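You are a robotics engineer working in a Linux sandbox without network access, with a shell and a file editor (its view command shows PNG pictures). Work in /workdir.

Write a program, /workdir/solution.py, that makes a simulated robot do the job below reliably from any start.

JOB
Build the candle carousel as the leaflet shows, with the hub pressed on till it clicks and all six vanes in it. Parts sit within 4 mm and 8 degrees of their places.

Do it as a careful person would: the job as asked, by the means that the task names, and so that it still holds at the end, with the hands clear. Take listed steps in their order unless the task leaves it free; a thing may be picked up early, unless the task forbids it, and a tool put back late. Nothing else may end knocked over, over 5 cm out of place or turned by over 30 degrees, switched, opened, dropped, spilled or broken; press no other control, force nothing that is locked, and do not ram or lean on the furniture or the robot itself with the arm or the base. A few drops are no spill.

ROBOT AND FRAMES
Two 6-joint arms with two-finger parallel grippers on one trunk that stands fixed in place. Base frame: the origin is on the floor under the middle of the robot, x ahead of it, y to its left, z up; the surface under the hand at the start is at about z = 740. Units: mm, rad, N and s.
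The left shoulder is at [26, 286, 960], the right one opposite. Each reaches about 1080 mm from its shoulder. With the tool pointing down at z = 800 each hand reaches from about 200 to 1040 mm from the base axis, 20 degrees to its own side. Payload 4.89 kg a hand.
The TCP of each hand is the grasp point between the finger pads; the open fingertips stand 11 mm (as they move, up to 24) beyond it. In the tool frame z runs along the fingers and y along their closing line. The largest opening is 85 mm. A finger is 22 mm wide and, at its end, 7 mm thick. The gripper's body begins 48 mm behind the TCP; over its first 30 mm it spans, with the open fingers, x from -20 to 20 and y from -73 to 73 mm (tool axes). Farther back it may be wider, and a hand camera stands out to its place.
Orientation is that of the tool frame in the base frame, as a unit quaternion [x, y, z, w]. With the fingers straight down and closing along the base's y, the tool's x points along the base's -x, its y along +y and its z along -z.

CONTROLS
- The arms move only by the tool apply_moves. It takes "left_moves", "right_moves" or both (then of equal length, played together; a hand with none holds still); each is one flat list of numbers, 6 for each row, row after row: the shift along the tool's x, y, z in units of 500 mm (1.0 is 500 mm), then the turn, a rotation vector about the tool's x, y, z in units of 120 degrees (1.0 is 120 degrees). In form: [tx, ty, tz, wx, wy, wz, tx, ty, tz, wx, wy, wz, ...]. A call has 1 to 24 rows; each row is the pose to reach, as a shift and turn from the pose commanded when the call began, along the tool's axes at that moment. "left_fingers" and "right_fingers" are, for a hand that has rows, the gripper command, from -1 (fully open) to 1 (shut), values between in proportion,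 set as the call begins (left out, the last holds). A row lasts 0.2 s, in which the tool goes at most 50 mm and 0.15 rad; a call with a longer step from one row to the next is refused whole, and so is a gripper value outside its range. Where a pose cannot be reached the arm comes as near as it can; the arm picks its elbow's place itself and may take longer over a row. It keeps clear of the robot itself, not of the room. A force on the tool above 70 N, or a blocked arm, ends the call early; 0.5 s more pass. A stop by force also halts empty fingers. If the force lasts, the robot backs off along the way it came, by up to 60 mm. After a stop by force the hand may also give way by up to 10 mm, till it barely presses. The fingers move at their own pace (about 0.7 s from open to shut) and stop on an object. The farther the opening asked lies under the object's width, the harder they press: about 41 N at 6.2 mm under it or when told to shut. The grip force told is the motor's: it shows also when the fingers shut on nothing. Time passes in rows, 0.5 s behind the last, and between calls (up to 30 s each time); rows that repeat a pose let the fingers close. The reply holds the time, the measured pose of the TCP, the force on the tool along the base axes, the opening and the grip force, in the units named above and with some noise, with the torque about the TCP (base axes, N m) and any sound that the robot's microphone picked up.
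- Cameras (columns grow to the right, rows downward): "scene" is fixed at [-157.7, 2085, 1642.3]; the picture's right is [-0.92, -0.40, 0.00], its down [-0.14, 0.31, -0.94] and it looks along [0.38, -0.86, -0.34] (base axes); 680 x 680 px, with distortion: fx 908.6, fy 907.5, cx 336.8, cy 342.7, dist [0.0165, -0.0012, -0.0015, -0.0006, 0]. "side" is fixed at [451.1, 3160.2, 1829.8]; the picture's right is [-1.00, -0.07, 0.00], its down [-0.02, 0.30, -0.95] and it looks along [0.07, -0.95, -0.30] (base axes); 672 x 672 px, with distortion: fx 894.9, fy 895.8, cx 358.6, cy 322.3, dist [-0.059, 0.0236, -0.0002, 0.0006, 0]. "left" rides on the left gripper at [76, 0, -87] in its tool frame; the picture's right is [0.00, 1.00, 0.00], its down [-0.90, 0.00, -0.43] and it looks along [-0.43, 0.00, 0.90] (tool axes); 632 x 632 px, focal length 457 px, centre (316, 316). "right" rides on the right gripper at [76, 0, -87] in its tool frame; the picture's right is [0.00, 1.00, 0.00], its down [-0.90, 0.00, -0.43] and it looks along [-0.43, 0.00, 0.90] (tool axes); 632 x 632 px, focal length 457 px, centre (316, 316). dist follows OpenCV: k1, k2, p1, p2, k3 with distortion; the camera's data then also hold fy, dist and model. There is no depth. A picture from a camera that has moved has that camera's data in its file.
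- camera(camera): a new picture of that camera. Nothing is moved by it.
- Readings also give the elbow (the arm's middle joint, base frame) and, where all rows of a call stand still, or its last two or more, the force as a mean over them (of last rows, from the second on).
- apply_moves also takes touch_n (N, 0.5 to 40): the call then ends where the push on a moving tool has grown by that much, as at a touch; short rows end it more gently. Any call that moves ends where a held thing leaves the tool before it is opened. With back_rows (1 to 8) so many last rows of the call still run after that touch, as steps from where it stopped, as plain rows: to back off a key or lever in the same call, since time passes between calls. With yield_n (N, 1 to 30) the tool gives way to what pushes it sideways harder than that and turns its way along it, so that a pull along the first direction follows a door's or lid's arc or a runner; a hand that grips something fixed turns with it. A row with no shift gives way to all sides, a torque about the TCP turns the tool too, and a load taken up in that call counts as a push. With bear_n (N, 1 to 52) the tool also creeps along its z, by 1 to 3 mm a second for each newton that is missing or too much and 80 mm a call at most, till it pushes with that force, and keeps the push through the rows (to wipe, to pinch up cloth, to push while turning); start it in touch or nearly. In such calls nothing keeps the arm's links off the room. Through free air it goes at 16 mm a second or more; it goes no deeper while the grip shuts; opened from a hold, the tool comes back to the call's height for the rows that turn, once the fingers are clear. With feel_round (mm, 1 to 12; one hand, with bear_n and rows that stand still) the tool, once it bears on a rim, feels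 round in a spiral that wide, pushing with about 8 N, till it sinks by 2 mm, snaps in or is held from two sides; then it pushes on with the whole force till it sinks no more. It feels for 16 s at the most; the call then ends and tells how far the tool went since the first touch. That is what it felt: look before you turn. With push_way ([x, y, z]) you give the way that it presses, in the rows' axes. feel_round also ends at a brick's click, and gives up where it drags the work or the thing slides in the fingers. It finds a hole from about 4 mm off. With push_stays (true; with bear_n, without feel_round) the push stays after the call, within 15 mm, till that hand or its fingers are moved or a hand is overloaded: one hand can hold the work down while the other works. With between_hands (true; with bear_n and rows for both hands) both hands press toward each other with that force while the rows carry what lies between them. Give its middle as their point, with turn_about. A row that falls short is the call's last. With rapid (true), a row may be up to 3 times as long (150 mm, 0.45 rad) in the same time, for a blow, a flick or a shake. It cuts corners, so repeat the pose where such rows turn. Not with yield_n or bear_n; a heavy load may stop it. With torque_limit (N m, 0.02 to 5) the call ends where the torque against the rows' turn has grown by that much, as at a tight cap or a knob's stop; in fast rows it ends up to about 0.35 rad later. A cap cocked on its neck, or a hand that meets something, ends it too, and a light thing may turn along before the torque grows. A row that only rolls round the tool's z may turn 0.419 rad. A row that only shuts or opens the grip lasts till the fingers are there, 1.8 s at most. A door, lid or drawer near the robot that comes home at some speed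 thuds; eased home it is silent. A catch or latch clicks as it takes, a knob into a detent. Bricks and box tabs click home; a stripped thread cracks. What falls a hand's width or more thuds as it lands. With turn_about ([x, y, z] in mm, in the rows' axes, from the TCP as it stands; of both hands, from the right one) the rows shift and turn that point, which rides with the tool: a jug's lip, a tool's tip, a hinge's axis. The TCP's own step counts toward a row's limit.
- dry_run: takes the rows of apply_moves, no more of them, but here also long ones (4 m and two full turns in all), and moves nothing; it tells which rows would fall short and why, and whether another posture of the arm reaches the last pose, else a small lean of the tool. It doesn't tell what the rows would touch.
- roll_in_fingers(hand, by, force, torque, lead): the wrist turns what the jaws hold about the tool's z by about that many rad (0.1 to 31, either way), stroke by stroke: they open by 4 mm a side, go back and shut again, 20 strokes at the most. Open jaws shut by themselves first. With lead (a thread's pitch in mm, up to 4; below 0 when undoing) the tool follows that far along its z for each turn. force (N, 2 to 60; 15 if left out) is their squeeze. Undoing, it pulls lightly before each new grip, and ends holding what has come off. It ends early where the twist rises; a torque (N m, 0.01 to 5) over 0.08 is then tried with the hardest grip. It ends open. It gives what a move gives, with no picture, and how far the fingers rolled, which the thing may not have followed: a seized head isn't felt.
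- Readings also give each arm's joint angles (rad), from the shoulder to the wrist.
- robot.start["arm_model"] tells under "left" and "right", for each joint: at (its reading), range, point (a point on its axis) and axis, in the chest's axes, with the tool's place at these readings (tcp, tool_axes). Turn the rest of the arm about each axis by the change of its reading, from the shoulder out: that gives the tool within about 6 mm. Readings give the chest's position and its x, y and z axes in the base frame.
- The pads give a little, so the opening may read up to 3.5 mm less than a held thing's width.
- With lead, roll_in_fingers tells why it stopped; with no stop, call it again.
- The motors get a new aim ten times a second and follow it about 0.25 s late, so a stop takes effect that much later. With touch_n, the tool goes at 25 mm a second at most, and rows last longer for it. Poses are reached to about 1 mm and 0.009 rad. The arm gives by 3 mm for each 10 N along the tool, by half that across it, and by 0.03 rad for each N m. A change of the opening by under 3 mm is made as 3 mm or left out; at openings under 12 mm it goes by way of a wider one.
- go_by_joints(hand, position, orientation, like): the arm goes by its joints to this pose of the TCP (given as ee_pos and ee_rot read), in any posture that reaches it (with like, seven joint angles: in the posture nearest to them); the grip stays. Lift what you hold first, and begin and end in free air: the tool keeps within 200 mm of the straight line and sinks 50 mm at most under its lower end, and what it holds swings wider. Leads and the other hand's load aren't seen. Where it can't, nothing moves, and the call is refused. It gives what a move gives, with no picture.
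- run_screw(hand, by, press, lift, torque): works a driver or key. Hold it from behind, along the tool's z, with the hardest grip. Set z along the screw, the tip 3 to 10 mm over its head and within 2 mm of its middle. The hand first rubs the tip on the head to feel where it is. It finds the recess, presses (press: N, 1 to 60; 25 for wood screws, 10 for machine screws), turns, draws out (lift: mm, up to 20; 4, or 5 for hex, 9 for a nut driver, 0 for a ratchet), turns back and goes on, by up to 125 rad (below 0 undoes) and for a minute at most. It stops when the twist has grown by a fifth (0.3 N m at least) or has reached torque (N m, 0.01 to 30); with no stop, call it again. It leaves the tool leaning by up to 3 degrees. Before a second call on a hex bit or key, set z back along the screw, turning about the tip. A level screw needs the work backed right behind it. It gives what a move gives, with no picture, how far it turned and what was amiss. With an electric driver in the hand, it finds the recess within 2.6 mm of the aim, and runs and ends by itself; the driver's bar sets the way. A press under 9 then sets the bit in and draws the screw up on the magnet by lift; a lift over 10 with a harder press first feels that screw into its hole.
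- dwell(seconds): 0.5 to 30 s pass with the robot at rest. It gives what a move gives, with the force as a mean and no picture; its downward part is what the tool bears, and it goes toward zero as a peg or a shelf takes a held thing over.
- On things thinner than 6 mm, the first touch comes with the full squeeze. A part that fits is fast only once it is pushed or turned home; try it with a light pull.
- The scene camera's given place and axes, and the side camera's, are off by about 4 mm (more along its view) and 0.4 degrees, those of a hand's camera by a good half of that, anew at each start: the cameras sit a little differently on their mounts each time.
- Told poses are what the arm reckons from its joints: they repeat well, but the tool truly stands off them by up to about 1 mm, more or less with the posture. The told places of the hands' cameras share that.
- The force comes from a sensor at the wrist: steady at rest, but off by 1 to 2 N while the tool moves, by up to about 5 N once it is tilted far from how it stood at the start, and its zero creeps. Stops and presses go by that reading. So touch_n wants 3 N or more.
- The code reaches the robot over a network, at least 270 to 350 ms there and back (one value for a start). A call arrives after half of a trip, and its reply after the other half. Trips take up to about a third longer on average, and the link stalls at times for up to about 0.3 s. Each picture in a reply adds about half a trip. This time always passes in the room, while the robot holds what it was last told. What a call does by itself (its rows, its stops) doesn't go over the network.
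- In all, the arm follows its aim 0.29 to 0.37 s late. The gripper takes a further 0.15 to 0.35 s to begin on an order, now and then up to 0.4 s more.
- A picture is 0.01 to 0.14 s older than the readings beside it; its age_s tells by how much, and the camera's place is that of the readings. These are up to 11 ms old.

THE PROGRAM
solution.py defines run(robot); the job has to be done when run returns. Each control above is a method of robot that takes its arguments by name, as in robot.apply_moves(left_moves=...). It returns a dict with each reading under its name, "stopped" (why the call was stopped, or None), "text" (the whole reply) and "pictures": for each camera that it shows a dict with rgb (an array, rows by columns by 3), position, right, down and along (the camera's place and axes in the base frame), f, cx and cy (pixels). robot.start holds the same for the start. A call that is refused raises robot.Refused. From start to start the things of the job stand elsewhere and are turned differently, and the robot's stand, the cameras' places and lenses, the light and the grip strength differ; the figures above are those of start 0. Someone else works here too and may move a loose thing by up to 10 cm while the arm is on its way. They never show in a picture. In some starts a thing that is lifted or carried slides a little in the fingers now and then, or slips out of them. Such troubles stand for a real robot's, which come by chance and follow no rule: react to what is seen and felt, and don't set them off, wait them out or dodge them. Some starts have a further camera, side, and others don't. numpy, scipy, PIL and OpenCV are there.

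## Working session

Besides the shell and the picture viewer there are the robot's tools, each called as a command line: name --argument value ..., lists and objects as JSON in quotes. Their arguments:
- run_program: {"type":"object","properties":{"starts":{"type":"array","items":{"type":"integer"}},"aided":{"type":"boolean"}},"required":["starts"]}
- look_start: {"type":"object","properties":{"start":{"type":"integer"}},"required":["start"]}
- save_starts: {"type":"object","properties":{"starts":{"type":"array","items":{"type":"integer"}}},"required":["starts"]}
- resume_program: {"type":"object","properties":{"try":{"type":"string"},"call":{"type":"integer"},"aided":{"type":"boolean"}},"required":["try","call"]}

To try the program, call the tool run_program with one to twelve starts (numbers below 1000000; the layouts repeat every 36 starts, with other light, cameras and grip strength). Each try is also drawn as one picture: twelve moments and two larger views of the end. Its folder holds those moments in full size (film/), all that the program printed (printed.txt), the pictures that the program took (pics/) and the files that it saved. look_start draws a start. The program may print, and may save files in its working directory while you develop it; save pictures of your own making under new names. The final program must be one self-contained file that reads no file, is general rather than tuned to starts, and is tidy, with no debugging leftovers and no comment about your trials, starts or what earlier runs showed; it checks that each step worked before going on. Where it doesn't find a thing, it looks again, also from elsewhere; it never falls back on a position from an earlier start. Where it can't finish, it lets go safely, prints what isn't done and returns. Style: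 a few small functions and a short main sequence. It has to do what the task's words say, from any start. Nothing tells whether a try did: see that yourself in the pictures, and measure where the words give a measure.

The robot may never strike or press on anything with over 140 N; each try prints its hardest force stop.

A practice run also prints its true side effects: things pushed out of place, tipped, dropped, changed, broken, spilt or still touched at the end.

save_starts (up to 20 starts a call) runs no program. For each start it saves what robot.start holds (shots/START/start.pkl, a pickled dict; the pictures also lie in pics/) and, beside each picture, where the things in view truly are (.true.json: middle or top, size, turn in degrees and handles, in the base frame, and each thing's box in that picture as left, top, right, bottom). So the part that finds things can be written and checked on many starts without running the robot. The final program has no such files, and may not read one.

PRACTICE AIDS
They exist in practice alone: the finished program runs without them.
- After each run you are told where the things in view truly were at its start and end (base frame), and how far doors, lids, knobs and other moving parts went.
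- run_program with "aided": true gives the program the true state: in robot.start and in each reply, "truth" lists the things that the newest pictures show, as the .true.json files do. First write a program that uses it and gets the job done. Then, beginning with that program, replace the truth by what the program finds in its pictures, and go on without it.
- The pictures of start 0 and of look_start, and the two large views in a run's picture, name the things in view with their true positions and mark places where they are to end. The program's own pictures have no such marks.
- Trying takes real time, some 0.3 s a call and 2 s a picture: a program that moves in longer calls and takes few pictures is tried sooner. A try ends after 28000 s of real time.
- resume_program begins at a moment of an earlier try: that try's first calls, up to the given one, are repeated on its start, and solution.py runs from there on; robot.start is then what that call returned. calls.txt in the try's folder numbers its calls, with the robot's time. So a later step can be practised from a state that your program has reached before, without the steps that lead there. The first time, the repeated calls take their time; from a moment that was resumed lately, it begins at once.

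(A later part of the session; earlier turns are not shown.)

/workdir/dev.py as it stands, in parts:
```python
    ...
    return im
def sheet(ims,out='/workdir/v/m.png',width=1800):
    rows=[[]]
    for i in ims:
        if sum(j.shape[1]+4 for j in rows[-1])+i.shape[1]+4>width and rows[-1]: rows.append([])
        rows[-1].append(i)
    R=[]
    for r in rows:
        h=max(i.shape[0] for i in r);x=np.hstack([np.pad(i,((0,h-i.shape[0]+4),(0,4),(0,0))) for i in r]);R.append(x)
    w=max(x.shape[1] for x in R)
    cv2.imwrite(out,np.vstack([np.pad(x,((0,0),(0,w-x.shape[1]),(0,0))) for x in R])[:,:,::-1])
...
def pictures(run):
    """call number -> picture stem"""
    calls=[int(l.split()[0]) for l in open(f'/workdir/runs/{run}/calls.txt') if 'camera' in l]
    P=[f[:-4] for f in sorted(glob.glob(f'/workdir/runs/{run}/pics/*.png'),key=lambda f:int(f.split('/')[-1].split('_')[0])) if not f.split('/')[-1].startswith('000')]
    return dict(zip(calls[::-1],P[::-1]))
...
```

```bash
cd /workdir && cat > t_tmp.py <<'EOF'
from dev import *
ims=[]
for s,c,n in ((1021,323,2),(1021,411,3),(1025,243,1),(1030,319,3),(1020,263,3)):
    P=pictures(f'031_start{s}');ks=sorted(k for k in P if k<c)[-n:]
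    for k in ks:
        im=cv2.resize(cv2.imread(P[k]+'.png')[:,:,::-1].copy(),(395,395),interpolation=cv2.INTER_AREA);cv2.putText(im,f'{s} call {k}',(5,22),0,0.7,(255,255,0),2);ims.append(im)
sheet(ims,'/workdir/v/m.png',1600)
EOF
python3 t_tmp.py; sed -n '312,325p;400,413p' runs/031_start1021/calls.txt | tr '\n' ';'
```

```text
312 591.9 s apply_moves;313 592.3 s camera;314 595.1 s apply_moves;315 596.9 s apply_moves;316 598.2 s apply_moves;317 598.6 s camera;318 605.2 s apply_moves;319 605.5 s camera;320 609.0 s apply_moves;321 610.8 s apply_moves;322 612.6 s dwell;323 614.6 s apply_moves;324 615.9 s apply_moves;325 618.3 s apply_moves;400 772.2 s apply_moves;401 773.5 s apply_moves;402 773.9 s camera;403 780.1 s apply_moves;404 781.4 s apply_moves;405 786.6 s apply_moves;406 786.9 s camera;407 790.6 s apply_moves;408 792.1 s apply_moves;409 793.6 s apply_moves;410 794.0 s camera;411 797.2 s apply_moves;412 798.8 s apply_moves;413 800.2 s apply_moves;
```

View /workdir/v/m.png

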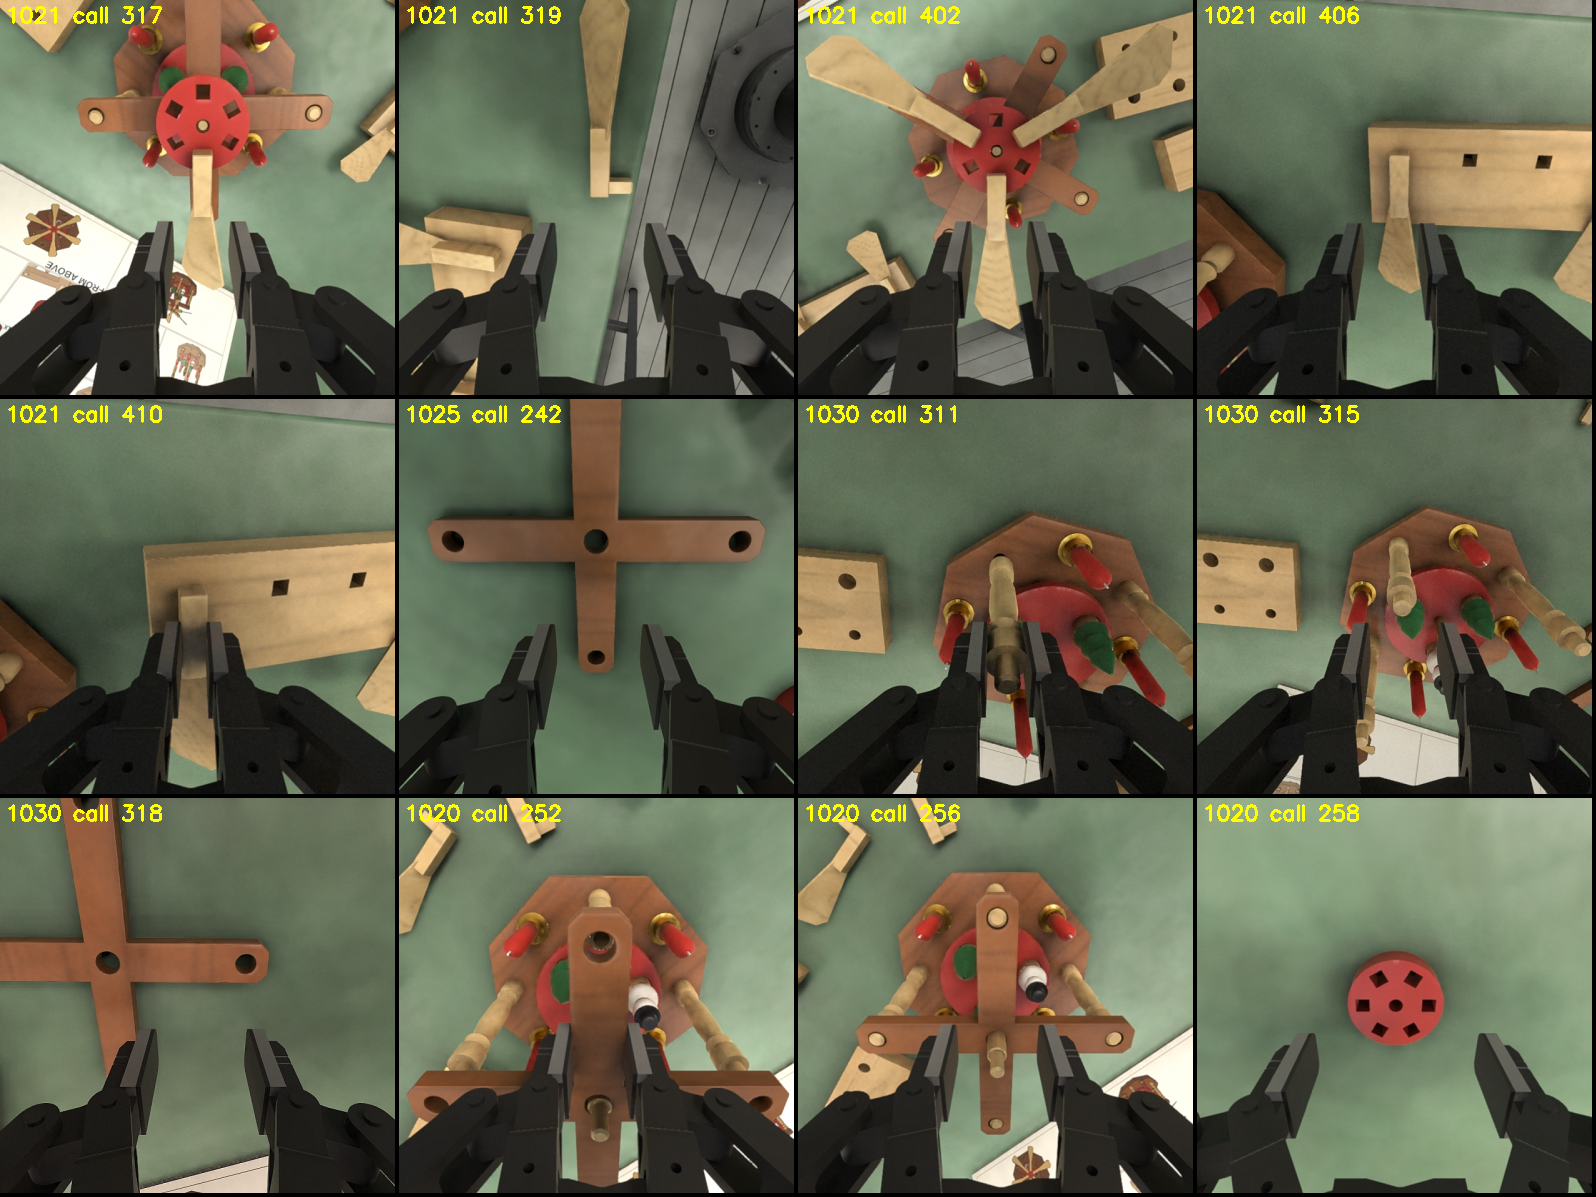

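```bash
cd /workdir && cmp solution.py v/solution_030.py && echo "unchanged"
```

```text
unchanged
```

run_program --starts '[1032,1033,1034,1035,1036,1037,1038,1039,1040,1041,1042,1043]'

```text
start 1032: the program ran to its end; ended at 876 s after 477 calls; force stops 0; side effects: none; picture: runs/032_start1032/film.png
truly, at the start (base frame, mm): carousel base middle [694.0, 60.0, 762.0], turned -97.0 degrees; carousel turntable middle [547.0, -282.0, 827.0], turned -155.0 degrees; wooden tree middle [426.0, -83.0, 772.0], turned 4.0 degrees; wooden tree middle [540.0, 32.0, 772.0], turned -12.0 degrees; wooden snowman middle [732.0, -398.0, 772.0], turned 175.0 degrees; turned post middle [736.0, -109.0, 819.0], turned -81.0 degrees; red candle middle [680.0, -118.0, 780.0], turned -81.0 degrees; turned post middle [744.0, -164.0, 819.0], turned -81.0 degrees; red candle middle [689.0, -172.0, 780.0], turned -81.0 degrees; turned post middle [753.0, -218.0, 819.0], turned -81.0 degrees; red candle middle [698.0, -227.0, 780.0], turned -81.0 degrees; turned post middle [762.0, -272.0, 819.0], turned -81.0 degrees; red candle middle [707.0, -281.0, 780.0], turned -81.0 degrees; cross yoke middle [685.0, 330.0, 746.0], turned -44.0 degrees; fan vane middle [519.0, 495.0, 765.0], turned 0.0 degrees; fan vane middle [553.0, 582.0, 751.0], turned -179.0 degrees
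truly, at the end (base frame, mm): carousel base middle [694.0, 60.0, 762.0], turned -97.0 degrees; carousel turntable middle [695.0, 60.0, 843.0], turned -126.0 degrees; wooden tree middle [666.0, 81.0, 816.0], turned 28.0 degrees; wooden tree middle [691.0, 24.0, 816.0], turned 26.0 degrees; wooden snowman middle [727.0, 74.0, 817.0], turned -175.0 degrees; turned post middle [631.0, 11.0, 825.0], turned -68.0 degrees; red candle middle [614.0, 70.0, 804.0], turned -67.0 degrees; turned post middle [645.0, 123.0, 825.0], turned -53.0 degrees; red candle middle [684.0, -19.0, 804.0], turned -37.0 degrees; turned post middle [743.0, -3.0, 825.0], turned -68.0 degrees; red candle middle [704.0, 139.0, 804.0], turned -98.0 degrees; turned post middle [757.0, 109.0, 825.0], turned -52.0 degrees; red candle middle [773.0, 50.0, 804.0], turned -172.0 degrees; cross yoke middle [694.0, 60.0, 889.0], turned -142.0 degrees; fan vane middle [631.0, 31.0, 932.0], turned -156.0 degrees; fan vane middle [687.0, -9.0, 932.0], turned -96.0 degrees
The carousel is built.

start 1033: the program ran to its end; ended at 830 s after 429 calls; force stops 0; side effects: none; picture: runs/032_start1033/film.png
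truly, at the start (base frame, mm): carousel base middle [633.0, -84.0, 762.0], turned 112.0 degrees; carousel turntable middle [561.0, -313.0, 820.0], turned 30.0 degrees; wooden tree middle [788.0, -311.0, 772.0], turned 141.0 degrees; wooden tree middle [614.0, -525.0, 772.0], turned 9.0 degrees; wooden snowman middle [486.0, -453.0, 772.0], turned 102.0 degrees; turned post middle [728.0, -261.0, 819.0], turned -91.0 degrees; red candle middle [672.0, -260.0, 780.0], turned -91.0 degrees; turned post middle [727.0, -316.0, 819.0], turned -91.0 degrees; red candle middle [671.0, -315.0, 780.0], turned -91.0 degrees; turned post middle [726.0, -371.0, 819.0], turned -91.0 degrees; red candle middle [670.0, -370.0, 780.0], turned -91.0 degrees; turned post middle [725.0, -426.0, 819.0], turned -91.0 degrees; red candle middle [669.0, -425.0, 780.0], turned -91.0 degrees; cross yoke middle [711.0, 268.0, 746.0], turned 179.0 degrees; fan vane middle [498.0, 325.0, 765.0], turned 8.0 degrees; fan vane middle [569.0, 457.0, 751.0], turned 49.0 degrees
truly, at the end (base frame, mm): carousel base middle [633.0, -84.0, 762.0], turned 112.0 degrees; carousel turntable middle [633.0, -84.0, 843.0], turned 50.0 degrees; wooden tree middle [661.0, -107.0, 816.0], turned 176.0 degrees; wooden tree middle [600.0, -96.0, 816.0], turned 47.0 degrees; wooden snowman middle [639.0, -48.0, 817.0], turned -147.0 degrees; turned post middle [601.0, -158.0, 825.0], turned -85.0 degrees; red candle middle [559.0, -113.0, 804.0], turned -24.0 degrees; turned post middle [559.0, -52.0, 825.0], turned -71.0 degrees; red candle middle [662.0, -158.0, 804.0], turned -39.0 degrees; turned post middle [706.0, -116.0, 825.0], turned -53.0 degrees; red candle middle [603.0, -9.0, 804.0], turned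 -84.0 degrees; turned post middle [665.0, -10.0, 825.0], turned -54.0 degrees; red candle middle [707.0, -55.0, 804.0], turned -144.0 degrees; cross yoke middle [633.0, -84.0, 889.0], turned 157.0 degrees; fan vane middle [568.0, -108.0, 932.0], turned -160.0 degrees; fan vane middle [698.0, -60.0, 932.0], turned 20.0 degrees
The carousel is built.

start 1034: the program ran to its end; ended at 787 s after 405 calls; force stops 0; side effects: none; picture: runs/032_start1034/film.png
truly, at the start (base frame, mm): carousel base middle [772.0, 12.0, 762.0], turned -83.0 degrees; carousel turntable middle [569.0, 22.0, 827.0], turned 97.0 degrees; wooden tree middle [527.0, -105.0, 772.0], turned -47.0 degrees; wooden tree middle [662.0, -267.0, 772.0], turned -30.0 degrees; wooden snowman middle [544.0, -282.0, 772.0], turned 171.0 degrees; turned post middle [831.0, -181.0, 819.0], turned -82.0 degrees; red candle middle [775.0, -189.0, 780.0], turned -82.0 degrees; turned post middle [838.0, -236.0, 819.0], turned -82.0 degrees; red candle middle [782.0, -243.0, 780.0], turned -82.0 degrees; turned post middle [845.0, -290.0, 819.0], turned -82.0 degrees; red candle middle [790.0, -298.0, 780.0], turned -82.0 degrees; turned post middle [852.0, -345.0, 819.0], turned -82.0 degrees; red candle middle [797.0, -352.0, 780.0], turned -82.0 degrees; cross yoke middle [819.0, 274.0, 746.0], turned -57.0 degrees; fan vane middle [658.0, 540.0, 751.0], turned -133.0 degrees; fan vane middle [628.0, 453.0, 765.0], turned 10.0 degrees
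truly, at the end (base frame, mm): carousel base middle [772.0, 12.0, 762.0], turned -83.0 degrees; carousel turntable middle [772.0, 12.0, 843.0], turned 97.0 degrees; wooden tree middle [750.0, 40.0, 816.0], turned -40.0 degrees; wooden tree middle [758.0, -22.0, 816.0], turned -5.0 degrees; wooden snowman middle [808.0, 17.0, 817.0], turned -121.0 degrees; turned post middle [723.0, -52.0, 825.0], turned -68.0 degrees; red candle middle [692.0, 1.0, 804.0], turned -23.0 degrees; turned post middle [708.0, 61.0, 825.0], turned -68.0 degrees; red candle middle [782.0, -68.0, 804.0], turned -23.0 degrees; turned post middle [835.0, -37.0, 825.0], turned -52.0 degrees; red candle middle [761.0, 91.0, 804.0], turned -142.0 degrees; turned post middle [821.0, 75.0, 825.0], turned -53.0 degrees; red candle middle [850.0, 22.0, 804.0], turned -97.0 degrees; cross yoke middle [772.0, 12.0, 889.0], turned -128.0 degrees; fan vane middle [799.0, -52.0, 932.0], turned -67.0 degrees; fan vane middle [840.0, 3.0, 932.0], turned -7.0 degrees
The carousel is built.

start 1035: the program ran to its end; ended at 943 s after 447 calls; force stops 0; side effects: none; picture: runs/032_start1035/film.png
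truly, at the start (base frame, mm): carousel base middle [655.0, -16.0, 762.0], turned -92.0 degrees; carousel turntable middle [539.0, -155.0, 820.0], turned 92.0 degrees; wooden tree middle [753.0, -152.0, 772.0], turned 87.0 degrees; wooden tree middle [890.0, -214.0, 772.0], turned -140.0 degrees; wooden snowman middle [491.0, -444.0, 772.0], turned -62.0 degrees; turned post middle [708.0, -228.0, 819.0], turned -95.0 degrees; red candle middle [653.0, -223.0, 780.0], turned -95.0 degrees; turned post middle [704.0, -283.0, 819.0], turned -95.0 degrees; red candle middle [648.0, -278.0, 780.0], turned -95.0 degrees; turned post middle [699.0, -337.0, 819.0], turned -95.0 degrees; red candle middle [643.0, -333.0, 780.0], turned -95.0 degrees; turned post middle [694.0, -392.0, 819.0], turned -95.0 degrees; red candle middle [639.0, -387.0, 780.0], turned -95.0 degrees; cross yoke middle [686.0, 236.0, 746.0], turned -48.0 degrees; fan vane middle [700.0, 508.0, 751.0], turned 21.0 degrees; fan vane middle [532.0, 346.0, 765.0], turned 0.0 degrees
truly, at the end (base frame, mm): carousel base middle [655.0, -16.0, 762.0], turned -92.0 degrees; carousel turntable middle [655.0, -16.0, 843.0], turned 42.0 degrees; wooden tree middle [621.0, -23.0, 816.0], turned 115.0 degrees; wooden tree middle [679.0, -42.0, 816.0], turned -50.0 degrees; wooden snowman middle [666.0, 19.0, 817.0], turned 46.0 degrees; turned post middle [596.0, -70.0, 825.0], turned -79.0 degrees; red candle middle [575.0, -13.0, 804.0], turned -76.0 degrees; turned post middle [600.0, 42.0, 825.0], turned -64.0 degrees; red candle middle [652.0, -96.0, 804.0], turned -76.0 degrees; turned post middle [710.0, -74.0, 825.0], turned -79.0 degrees; red candle middle [658.0, 64.0, 804.0], turned -137.0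 degrees; turned post middle [714.0, 39.0, 825.0], turned -63.0 degrees; red candle middle [735.0, -19.0, 804.0], turned -107.0 degrees; cross yoke middle [656.0, -16.0, 889.0], turned -47.0 degrees; fan vane middle [706.0, 31.0, 932.0], turned 43.0 degrees; fan vane middle [589.0, 4.0, 932.0], turned 163.0 degrees
The carousel is built.

start 1036: the program ran to its end; ended at 898 s after 472 calls; force stops 0; side effects: none; picture: runs/032_start1036/film.png
truly, at the start (base frame, mm): carousel base middle [772.0, 37.0, 762.0], turned -97.0 degrees; carousel turntable middle [530.0, 10.0, 827.0], turned -169.0 degrees; wooden tree middle [590.0, -401.0, 772.0], turned 98.0 degrees; wooden tree middle [496.0, -273.0, 772.0], turned 107.0 degrees; wooden snowman middle [882.0, -236.0, 772.0], turned 29.0 degrees; turned post middle [740.0, -152.0, 819.0], turned -103.0 degrees; red candle middle [686.0, -140.0, 780.0], turned -103.0 degrees; turned post middle [728.0, -206.0, 819.0], turned -103.0 degrees; red candle middle [674.0, -193.0, 780.0], turned -103.0 degrees; turned post middle [716.0, -259.0, 819.0], turned -103.0 degrees; red candle middle [662.0, -247.0, 780.0], turned -103.0 degrees; turned post middle [704.0, -313.0, 819.0], turned -103.0 degrees; red candle middle [650.0, -301.0, 780.0], turned -103.0 degrees; cross yoke middle [748.0, 323.0, 746.0], turned -45.0 degrees; fan vane middle [739.0, 536.0, 751.0], turned 54.0 degrees; fan vane middle [605.0, 454.0, 765.0], turned 1.0 degrees
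truly, at the end (base frame, mm): carousel base middle [772.0, 37.0, 762.0], turned -97.0 degrees; carousel turntable middle [773.0, 37.0, 843.0], turned -154.0 degrees; wooden tree middle [757.0, 69.0, 816.0], turned 64.0 degrees; wooden tree middle [753.0, 8.0, 816.0], turned 146.0 degrees; wooden snowman middle [808.0, 34.0, 817.0], turned 31.0 degrees; turned post middle [709.0, -12.0, 825.0], turned -97.0 degrees; red candle middle [692.0, 47.0, 804.0], turned -68.0 degrees; turned post middle [724.0, 101.0, 825.0], turned -85.0 degrees; red candle middle [762.0, -43.0, 804.0], turned -52.0 degrees; turned post middle [821.0, -26.0, 825.0], turned -82.0 degrees; red candle middle [782.0, 116.0, 804.0], turned -142.0 degrees; turned post middle [835.0, 85.0, 825.0], turned -83.0 degrees; red candle middle [851.0, 27.0, 804.0], turned 8.0 degrees; cross yoke middle [772.0, 37.0, 889.0], turned -143.0 degrees; fan vane middle [727.0, 89.0, 933.0], turned 131.0 degrees; fan vane middle [818.0, -15.0, 932.0], turned -49.0 degrees
The carousel is built.

start 1037: the program ran to its end; ended at 871 s after 477 calls; force stops 0; side effects: none; picture: runs/032_start1037/film.png
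truly, at the start (base frame, mm): carousel base middle [758.0, -72.0, 762.0], turned 177.0 degrees; carousel turntable middle [527.0, -308.0, 835.0], turned -87.0 degrees; wooden tree middle [585.0, -133.0, 772.0], turned -154.0 degrees; wooden tree middle [766.0, -517.0, 772.0], turned 20.0 degrees; wooden snowman middle [601.0, -420.0, 772.0], turned 3.0 degrees; turned post middle [800.0, -260.0, 819.0], turned -114.0 degrees; red candle middle [748.0, -237.0, 780.0], turned -114.0 degrees; turned post middle [778.0, -310.0, 819.0], turned -114.0 degrees; red candle middle [726.0, -288.0, 780.0], turned -114.0 degrees; turned post middle [756.0, -360.0, 819.0], turned -114.0 degrees; red candle middle [704.0, -338.0, 780.0], turned -114.0 degrees; turned post middle [733.0, -411.0, 819.0], turned -114.0 degrees; red candle middle [682.0, -388.0, 780.0], turned -114.0 degrees; cross yoke middle [743.0, 194.0, 746.0], turned -55.0 degrees; fan vane middle [610.0, 314.0, 765.0], turned -6.0 degrees; fan vane middle [552.0, 450.0, 751.0], turned 147.0 degrees
truly, at the end (base frame, mm): carousel base middle [758.0, -72.0, 762.0], turned 177.0 degrees; carousel turntable middle [759.0, -72.0, 843.0], turned -79.0 degrees; wooden tree middle [782.0, -98.0, 816.0], turned -50.0 degrees; wooden tree middle [724.0, -79.0, 816.0], turned 50.0 degrees; wooden snowman middle [770.0, -38.0, 816.0], turned 77.0 degrees; turned post middle [698.0, -126.0, 825.0], turned -110.0 degrees; red candle middle [678.0, -69.0, 804.0], turned -33.0 degrees; turned post middle [704.0, -13.0, 825.0], turned -79.0 degrees; red candle middle [754.0, -153.0, 804.0], turned -108.0 degrees; turned post middle [812.0, -132.0, 825.0], turned -95.0 degrees; red candle middle [762.0, 8.0, 804.0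], turned -152.0 degrees; turned post middle [817.0, -19.0, 825.0], turned -94.0 degrees; red candle middle [838.0, -77.0, 804.0], turned -109.0 degrees; cross yoke middle [759.0, -73.0, 889.0], turned -138.0 degrees; fan vane middle [689.0, -68.0, 932.0], turned 176.0 degrees; fan vane middle [728.0, -10.0, 932.0], turned 116.0 degrees
The carousel is built.

start 1038: the program ran to its end; ended at 1091 s after 547 calls; force stops 0; side effects: none; picture: runs/032_start1038/film.png
truly, at the start (base frame, mm): carousel base middle [778.0, -67.0, 762.0], turned -90.0 degrees; carousel turntable middle [601.0, -263.0, 820.0], turned 50.0 degrees; wooden tree middle [718.0, -468.0, 772.0], turned 111.0 degrees; wooden tree middle [741.0, -402.0, 772.0], turned -62.0 degrees; wooden snowman middle [979.0, -391.0, 772.0], turned -31.0 degrees; turned post middle [871.0, -252.0, 819.0], turned -85.0 degrees; red candle middle [815.0, -256.0, 780.0], turned -85.0 degrees; turned post middle [876.0, -306.0, 819.0], turned -85.0 degrees; red candle middle [820.0, -311.0, 780.0], turned -85.0 degrees; turned post middle [881.0, -361.0, 819.0], turned -85.0 degrees; red candle middle [825.0, -366.0, 780.0], turned -85.0 degrees; turned post middle [885.0, -416.0, 819.0], turned -85.0 degrees; red candle middle [830.0, -421.0, 780.0], turned -85.0 degrees; cross yoke middle [845.0, 180.0, 746.0], turned -45.0 degrees; fan vane middle [663.0, 381.0, 764.0], turned 130.0 degrees; fan vane middle [798.0, 411.0, 751.0], turned 125.0 degrees
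truly, at the end (base frame, mm): carousel base middle [778.0, -67.0, 762.0], turned -90.0 degrees; carousel turntable middle [778.0, -66.0, 843.0], turned 89.0 degrees; wooden tree middle [760.0, -97.0, 816.0], turned -49.0 degrees; wooden tree middle [762.0, -35.0, 816.0], turned -91.0 degrees; wooden snowman middle [815.0, -67.0, 816.0], turned 74.0 degrees; turned post middle [721.0, -122.0, 825.0], turned -65.0 degrees; red candle middle [698.0, -66.0, 804.0], turned -31.0 degrees; turned post middle [722.0, -10.0, 825.0], turned -64.0 degrees; red candle middle [777.0, -147.0, 804.0], turned -30.0 degrees; turned post middle [834.0, -124.0, 825.0], turned -60.0 degrees; red candle middle [779.0, 14.0, 804.0], turned -151.0 degrees; turned post middle [835.0, -11.0, 825.0], turned -61.0 degrees; red candle middle [858.0, -67.0, 804.0], turned -104.0 degrees; cross yoke middle [778.0, -67.0, 889.0], turned -46.0 degrees; fan vane middle [848.0, -68.0, 932.0], turned -2.0 degrees; fan vane middle [812.0, -127.0, 932.0], turned -62.0 degrees
Trying again: the tree slipped out of the fingers
Trying again: the tree has to be moved into the open first
Trying again: the vane slipped out of the fingers
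The carousel is built.

start 1039: the program ran to its end; ended at 853 s after 465 calls; force stops 0; side effects: none; picture: runs/032_start1039/film.png
truly, at the start (base frame, mm): carousel base middle [728.0, -48.0, 762.0], turned 9.0 degrees; carousel turntable middle [505.0, -143.0, 827.0], turned 167.0 degrees; wooden tree middle [665.0, -275.0, 772.0], turned -63.0 degrees; wooden tree middle [618.0, -404.0, 772.0], turned -82.0 degrees; wooden snowman middle [799.0, -470.0, 772.0], turned 150.0 degrees; turned post middle [800.0, -216.0, 819.0], turned -94.0 degrees; red candle middle [744.0, -212.0, 780.0], turned -94.0 degrees; turned post middle [796.0, -271.0, 819.0], turned -94.0 degrees; red candle middle [741.0, -267.0, 780.0], turned -94.0 degrees; turned post middle [793.0, -325.0, 819.0], turned -94.0 degrees; red candle middle [737.0, -322.0, 780.0], turned -94.0 degrees; turned post middle [789.0, -380.0, 819.0], turned -94.0 degrees; red candle middle [733.0, -377.0, 780.0], turned -94.0 degrees; cross yoke middle [750.0, 210.0, 746.0], turned -35.0 degrees; fan vane middle [509.0, 491.0, 751.0], turned 102.0 degrees; fan vane middle [557.0, 346.0, 765.0], turned -1.0 degrees
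truly, at the end (base frame, mm): carousel base middle [728.0, -48.0, 762.0], turned 9.0 degrees; carousel turntable middle [728.0, -48.0, 843.0], turned 174.0 degrees; wooden tree middle [758.0, -69.0, 816.0], turned -53.0 degrees; wooden tree middle [696.0, -63.0, 816.0], turned -43.0 degrees; wooden snowman middle [732.0, -12.0, 817.0], turned -96.0 degrees; turned post middle [681.0, -113.0, 825.0], turned -97.0 degrees; red candle middle [649.0, -62.0, 804.0], turned -20.0 degrees; turned post middle [663.0, -2.0, 825.0], turned -68.0 degrees; red candle middle [741.0, -127.0, 804.0], turned -65.0 degrees; turned post middle [793.0, -94.0, 825.0], turned -82.0 degrees; red candle middle [715.0, 30.0, 804.0], turned -138.0 degrees; turned post middle [775.0, 17.0, 825.0], turned -67.0 degrees; red candle middle [807.0, -35.0, 804.0], turned -96.0 degrees; cross yoke middle [729.0, -49.0, 889.0], turned -36.0 degrees; fan vane middle [735.0, 21.0, 932.0], turned 84.0 degrees; fan vane middle [721.0, -117.0, 932.0], turned -96.0 degrees
The carousel is built.

start 1040: the program ran to its end; ended at 900 s after 480 calls; force stops 0; side effects: none; picture: runs/032_start1040/film.png
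truly, at the start (base frame, mm): carousel base middle [700.0, -8.0, 762.0], turned -180.0 degrees; carousel turntable middle [488.0, 17.0, 827.0], turned 63.0 degrees; wooden tree middle [581.0, -317.0, 772.0], turned -118.0 degrees; wooden tree middle [677.0, -426.0, 772.0], turned -130.0 degrees; wooden snowman middle [474.0, -315.0, 772.0], turned 48.0 degrees; turned post middle [735.0, -172.0, 819.0], turned -90.0 degrees; red candle middle [679.0, -172.0, 780.0], turned -90.0 degrees; turned post middle [735.0, -227.0, 819.0], turned -90.0 degrees; red candle middle [679.0, -227.0, 780.0], turned -90.0 degrees; turned post middle [735.0, -282.0, 819.0], turned -90.0 degrees; red candle middle [679.0, -282.0, 780.0], turned -90.0 degrees; turned post middle [735.0, -337.0, 819.0], turned -90.0 degrees; red candle middle [679.0, -337.0, 780.0], turned -90.0 degrees; cross yoke middle [692.0, 230.0, 746.0], turned -86.0 degrees; fan vane middle [650.0, 583.0, 751.0], turned 61.0 degrees; fan vane middle [532.0, 539.0, 751.0], turned 13.0 degrees
truly, at the end (base frame, mm): carousel base middle [700.0, -8.0, 762.0], turned -180.0 degrees; carousel turntable middle [700.0, -8.0, 843.0], turned 31.0 degrees; wooden tree middle [718.0, -38.0, 816.0], turned 2.0 degrees; wooden tree middle [665.0, -8.0, 816.0], turned -100.0 degrees; wooden snowman middle [718.0, 24.0, 816.0], turned 93.0 degrees; turned post middle [644.0, -65.0, 825.0], turned -90.0 degrees; red candle middle [620.0, -8.0, 804.0], turned -76.0 degrees; turned post middle [643.0, 49.0, 825.0], turned -51.0 degrees; red candle middle [700.0, -88.0, 804.0], turned -59.0 degrees; turned post middle [757.0, -64.0, 825.0], turned -76.0 degrees; red candle middle [699.0, 72.0, 804.0], turned -120.0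 degrees; turned post middle [756.0, 49.0, 825.0], turned -47.0 degrees; red candle middle [780.0, -7.0, 804.0], turned -104.0 degrees; cross yoke middle [700.0, -7.0, 889.0], turned -135.0 degrees; fan vane middle [682.0, 59.0, 932.0], turned 105.0 degrees; fan vane middle [749.0, 41.0, 932.0], turned 45.0 degrees
Trying again: the turntable slipped out of the fingers
The carousel is built.

start 1041: the program ran to its end; ended at 912 s after 464 calls; force stops 0; side effects: none; picture: runs/032_start1041/film.png
truly, at the start (base frame, mm): carousel base middle [706.0, -146.0, 762.0], turned -96.0 degrees; carousel turntable middle [572.0, -336.0, 835.0], turned -92.0 degrees; wooden tree middle [869.0, -322.0, 772.0], turned 148.0 degrees; wooden tree middle [569.0, -511.0, 772.0], turned 113.0 degrees; wooden snowman middle [506.0, -201.0, 772.0], turned 152.0 degrees; turned post middle [775.0, -345.0, 819.0], turned -99.0 degrees; red candle middle [720.0, -336.0, 780.0], turned -99.0 degrees; turned post middle [766.0, -400.0, 819.0], turned -99.0 degrees; red candle middle [711.0, -391.0, 780.0], turned -99.0 degrees; turned post middle [758.0, -454.0, 819.0], turned -99.0 degrees; red candle middle [702.0, -445.0, 780.0], turned -99.0 degrees; turned post middle [749.0, -508.0, 819.0], turned -99.0 degrees; red candle middle [694.0, -499.0, 780.0], turned -99.0 degrees; cross yoke middle [769.0, 115.0, 746.0], turned -70.0 degrees; fan vane middle [576.0, 296.0, 765.0], turned 0.0 degrees; fan vane middle [470.0, 289.0, 751.0], turned -105.0 degrees
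truly, at the end (base frame, mm): carousel base middle [706.0, -146.0, 762.0], turned -96.0 degrees; carousel turntable middle [706.0, -146.0, 843.0], turned -81.0 degrees; wooden tree middle [729.0, -174.0, 816.0], turned 98.0 degrees; wooden tree middle [671.0, -152.0, 816.0], turned 152.0 degrees; wooden snowman middle [719.0, -112.0, 817.0], turned -163.0 degrees; turned post middle [644.0, -196.0, 825.0], turned -82.0 degrees; red candle middle [626.0, -137.0, 804.0], turned -37.0 degrees; turned post middle [656.0, -83.0, 825.0], turned -67.0 degrees; red candle middle [697.0, -225.0, 804.0], turned -81.0 degrees; turned post middle [756.0, -208.0, 825.0], turned -82.0 degrees; red candle middle [715.0, -66.0, 804.0], turned -141.0 degrees; turned post middle [768.0, -96.0, 825.0], turned -65.0 degrees; red candle middle [785.0, -155.0, 804.0], turned -111.0 degrees; cross yoke middle [706.0, -146.0, 889.0], turned -51.0 degrees; fan vane middle [637.0, -139.0, 932.0], turned 174.0 degrees; fan vane middle [775.0, -153.0, 932.0], turned -6.0 degrees
Trying again: the fingers did not shut on the vane
The carousel is built.

start 1042: the program ran to its end; ended at 834 s after 411 calls; force stops 0; side effects: none; picture: runs/032_start1042/film.png
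truly, at the start (base frame, mm): carousel base middle [772.0, -61.0, 762.0], turned -88.0 degrees; carousel turntable middle [544.0, -402.0, 820.0], turned -80.0 degrees; wooden tree middle [627.0, -555.0, 772.0], turned 147.0 degrees; wooden tree middle [698.0, -255.0, 772.0], turned -8.0 degrees; wooden snowman middle [673.0, -495.0, 772.0], turned -151.0 degrees; turned post middle [836.0, -255.0, 819.0], turned -93.0 degrees; red candle middle [780.0, -252.0, 780.0], turned -93.0 degrees; turned post middle [834.0, -310.0, 819.0], turned -93.0 degrees; red candle middle [778.0, -307.0, 780.0], turned -93.0 degrees; turned post middle [831.0, -364.0, 819.0], turned -93.0 degrees; red candle middle [775.0, -362.0, 780.0], turned -93.0 degrees; turned post middle [828.0, -419.0, 819.0], turned -93.0 degrees; red candle middle [772.0, -417.0, 780.0], turned -93.0 degrees; cross yoke middle [816.0, 193.0, 746.0], turned 108.0 degrees; fan vane middle [619.0, 345.0, 765.0], turned 0.0 degrees; fan vane middle [619.0, 299.0, 765.0], turned 0.0 degrees
truly, at the end (base frame, mm): carousel base middle [772.0, -61.0, 762.0], turned -88.0 degrees; carousel turntable middle [772.0, -60.0, 843.0], turned 47.0 degrees; wooden tree middle [738.0, -70.0, 816.0], turned -165.0 degrees; wooden tree middle [798.0, -84.0, 816.0], turned 104.0 degrees; wooden snowman middle [780.0, -25.0, 816.0], turned -74.0 degrees; turned post middle [717.0, -119.0, 825.0], turned -73.0 degrees; red candle middle [691.0, -64.0, 804.0], turned -27.0 degrees; turned post middle [713.0, -7.0, 825.0], turned -74.0 degrees; red candle middle [774.0, -140.0, 804.0], turned -72.0 degrees; turned post middle [830.0, -115.0, 825.0], turned -74.0 degrees; red candle middle [769.0, 20.0, 804.0], turned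 -132.0 degrees; turned post middle [826.0, -2.0, 825.0], turned -58.0 degrees; cross yoke middle [772.0, -61.0, 889.0], turned 47.0 degrees; fan vane middle [724.0, -111.0, 932.0], turned -134.0 degrees; fan vane middle [752.0, 6.0, 932.0], turned 106.0 degrees; fan vane middle [819.0, -10.0, 932.0], turned 46.0 degrees
The carousel is built.

start 1043: the program ran to its end; ended at 977 s after 489 calls; force stops 0; side effects: none; picture: runs/032_start1043/film.png
truly, at the start (base frame, mm): carousel base middle [700.0, 85.0, 762.0], turned -88.0 degrees; carousel turntable middle [620.0, -141.0, 820.0], turned 38.0 degrees; wooden tree middle [557.0, -321.0, 772.0], turned 32.0 degrees; wooden tree middle [661.0, -288.0, 772.0], turned -172.0 degrees; wooden snowman middle [969.0, -252.0, 772.0], turned 85.0 degrees; turned post middle [776.0, -131.0, 819.0], turned -90.0 degrees; red candle middle [720.0, -131.0, 780.0], turned -90.0 degrees; turned post middle [776.0, -186.0, 819.0], turned -90.0 degrees; red candle middle [720.0, -186.0, 780.0], turned -90.0 degrees; turned post middle [776.0, -241.0, 819.0], turned -90.0 degrees; red candle middle [720.0, -241.0, 780.0], turned -90.0 degrees; turned post middle [776.0, -296.0, 819.0], turned -90.0 degrees; red candle middle [720.0, -296.0, 780.0], turned -90.0 degrees; cross yoke middle [784.0, 344.0, 746.0], turned -58.0 degrees; fan vane middle [600.0, 622.0, 751.0], turned 8.0 degrees; fan vane middle [581.0, 431.0, 765.0], turned -4.0 degrees
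truly, at the end (base frame, mm): carousel base middle [700.0, 85.0, 762.0], turned -88.0 degrees; carousel turntable middle [700.0, 85.0, 843.0], turned 93.0 degrees; wooden tree middle [685.0, 53.0, 816.0], turned 94.0 degrees; wooden tree middle [681.0, 115.0, 816.0], turned -170.0 degrees; wooden snowman middle [736.0, 87.0, 817.0], turned -116.0 degrees; turned post middle [645.0, 26.0, 825.0], turned -74.0 degrees; red candle middle [620.0, 81.0, 804.0], turned -57.0 degrees; turned post middle [641.0, 138.0, 825.0], turned -74.0 degrees; red candle middle [703.0, 5.0, 804.0], turned -43.0 degrees; turned post middle [759.0, 31.0, 825.0], turned -74.0 degrees; red candle middle [696.0, 164.0, 804.0], turned -103.0 degrees; turned post middle [754.0, 144.0, 825.0], turned -59.0 degrees; red candle middle [780.0, 88.0, 804.0], turned -103.0 degrees; cross yoke middle [700.0, 85.0, 889.0], turned -132.0 degrees; fan vane middle [668.0, 23.0, 932.0], turned -117.0 degrees; fan vane middle [631.0, 82.0, 932.0], turned -177.0 degrees
The carousel is built.
```

```bash
cd /workdir; export OMP_NUM_THREADS=1 OPENBLAS_NUM_THREADS=1; timeout 560 python3 endcheck.py 032 "1032:695,60,-156 1033:633,-84,20 1034:772,12,-7 1035:655,-16,43 1036:773,37,131 1037:759,-72,176 1038:778,-66,-2 1039:728,-48,84 1040:700,-8,45 1041:706,-146,-6 1042:772,-60,46 1043:700,85,-177"; cat runs/03[012]_*/printed.txt | sort | uniq -c | sort -rn; cmp solution.py runs/032_start1043/solution.py && cmp solution.py runs/030_start1008/solution.py && echo "same file in all three batches"; grep -n "print(\|open(\|^import\|^from\|^ *#" solution.py
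```

```text
032_start1032 hub off 0.7 mm (dz +0.2, match 0.67); vanes mm [2.5 1.7 1.4 1.6 2.  2.2] deg [3.8 2.6 2.4 1.8 2.4 2.2] least match 0.62
032_start1033 hub off 1.3 mm (dz -0.3, match 0.62); vanes mm [2.1 2.  1.3 2.2 1.9 2.5] deg [2.7 2.1 1.8 2.5 1.4 1.7] least match 0.50
032_start1034 hub off 1.1 mm (dz +0.1, match 0.62); vanes mm [2.1 1.6 1.5 2.1 1.9 1.8] deg [2.9 1.6 2.7 2.7 2.1 3.1] least match 0.48
032_start1035 hub off 1.5 mm (dz +0.1, match 0.70); vanes mm [2.  1.9 1.7 1.9 2.7 2.3] deg [2.6 1.8 2.7 2.3 2.5 2.6] least match 0.63
032_start1036 hub off 1.4 mm (dz +0.0, match 0.64); vanes mm [1.9 1.8 2.3 2.2 2.1 2.1] deg [1.7 2.3 2.4 2.6 2.8 1.8] least match 0.50
032_start1037 hub off 0.9 mm (dz +0.7, match 0.64); vanes mm [2.3 1.5 2.6 1.4 1.3 1.4] deg [2.4 2.3 2.1 2.7 2.6 2. ] least match 0.48
032_start1038 hub off 1.2 mm (dz +0.3, match 0.72); vanes mm [2.6 1.2 1.6 2.1 2.1 2.8] deg [2.4 2.2 1.9 2.7 2.3 3.5] least match 0.58
032_start1039 hub off 1.0 mm (dz +0.2, match 0.72); vanes mm [1.8 1.5 1.  0.9 2.2 1.4] deg [1.7 2.4 2.3 2.3 2.5 1.7] least match 0.60
032_start1040 hub off 0.9 mm (dz +0.2, match 0.67); vanes mm [1.4 1.7 1.7 1.9 1.2 1.6] deg [2.3 2.6 2.5 2.4 1.7 2.3] least match 0.50
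032_start1041 hub off 1.4 mm (dz +0.6, match 0.63); vanes mm [2.  1.6 1.3 1.5 1.6 1.5] deg [2.4 1.9 1.9 2.5 2.6 2.3] least match 0.60
032_start1042 hub off 0.8 mm (dz +0.5, match 0.56); vanes mm [1.4 1.9 1.7 1.4 1.4 1.3] deg [3.1 3.1 2.4 2.7 2.9 1.7] least match 0.46
032_start1043 hub off 0.8 mm (dz +0.6, match 0.69); vanes mm [1.4 1.4 1.5 1.9 1.3 1.2] deg [2.7 2.7 1.9 2.2 2.8 2.4] least match 0.65
     36 The carousel is built.
      4 Trying again: the tree slipped out of the fingers
      4 Trying again: the tree has to be moved into the open first
      3 Trying again: the vane has to be moved into the open first
      2 Trying again: the fingers did not shut on the yoke
      2 Trying again: the fingers did not shut on the vane
      1 Trying again: the yoke is not where it was
      1 Trying again: the vane sticks in its slot
      1 Trying again: the vane slipped out of the fingers
      1 Trying again: the turntable slipped out of the fingers
      1 Trying again: the hub slipped out of the fingers
same file in all three batches
7:import collections
8:import contextlib
9:import functools
10:import itertools
11:import re
13:import cv2
14:import numpy as np
15:from scipy.spatial import ConvexHull, cKDTree
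16:from scipy.spatial.transform import Rotation
25:# ---------------------------------------------------------------- poses
79:# ---------------------------------------------------------------- shapes of the parts
81:# Shades of each colour: the logarithms of red over green, blue over green and brightness, less those of the table.
285:# ---------------------------------------------------------------- seeing
514:# ---------------------------------------------------------------- searching
518:# How many there are, the least match that counts as seen, the turn after which one looks the same, the roll and
519:# pitch in which it can rest if it is not upright, and the heights over the table at which it can rest.
537:# What each part goes into, its seats there, and how far it sinks from the first possible touch.
724:# ---------------------------------------------------------------- the arms
879:# ---------------------------------------------------------------- planning
932:# Grips on a fallen vane that leave its arm free for the other hand.
936:# Grips that only serve to move a fallen part into the open.
946:# Grips with the lowest edge of the fingertips at the origin.
1206:# ---------------------------------------------------------------- looking around
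1210:# How far a fit may move a thing, in mm and degrees.
1295:# ---------------------------------------------------------------- handling
1297:# Where to aim on one try after another, off the place as it was seen.
1547:# ---------------------------------------------------------------- the job
1585:            print("Trying again:", trouble)
1593:    print("Not in place: " + ", ".join(missing(bench)) if missing(bench) else "The carousel is built.")
```

View /workdir/v/end032.png

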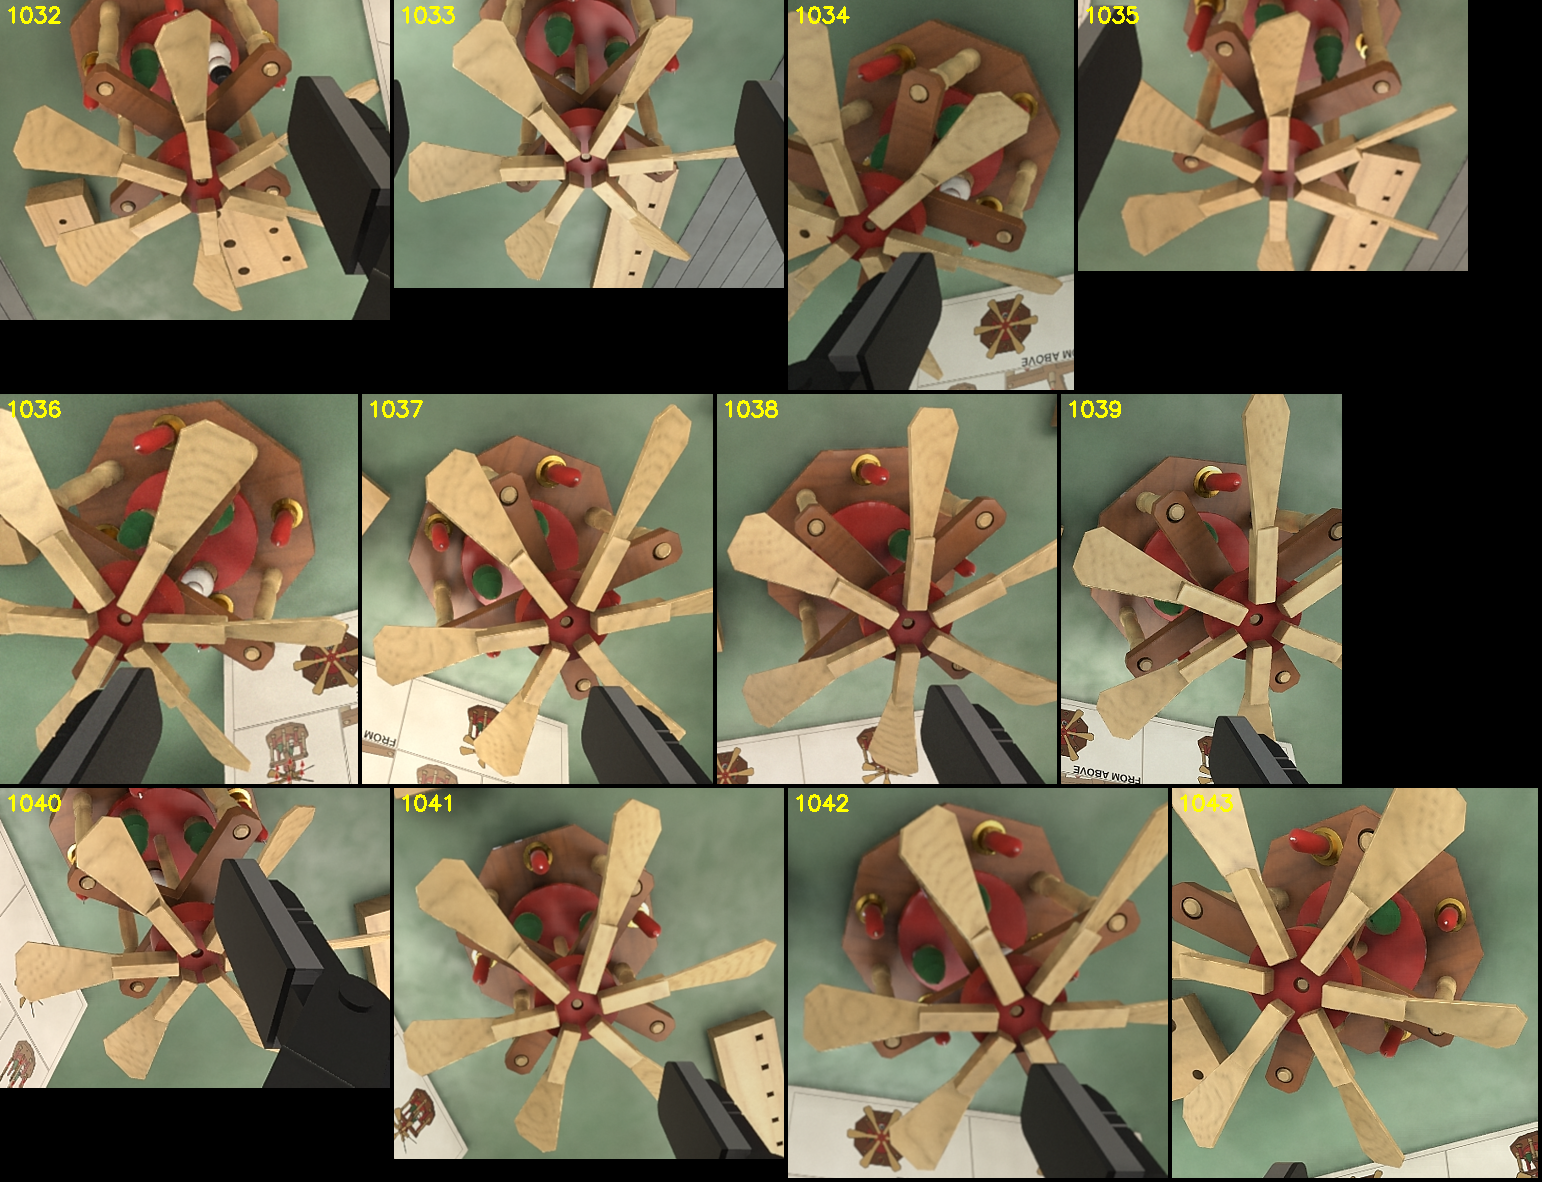

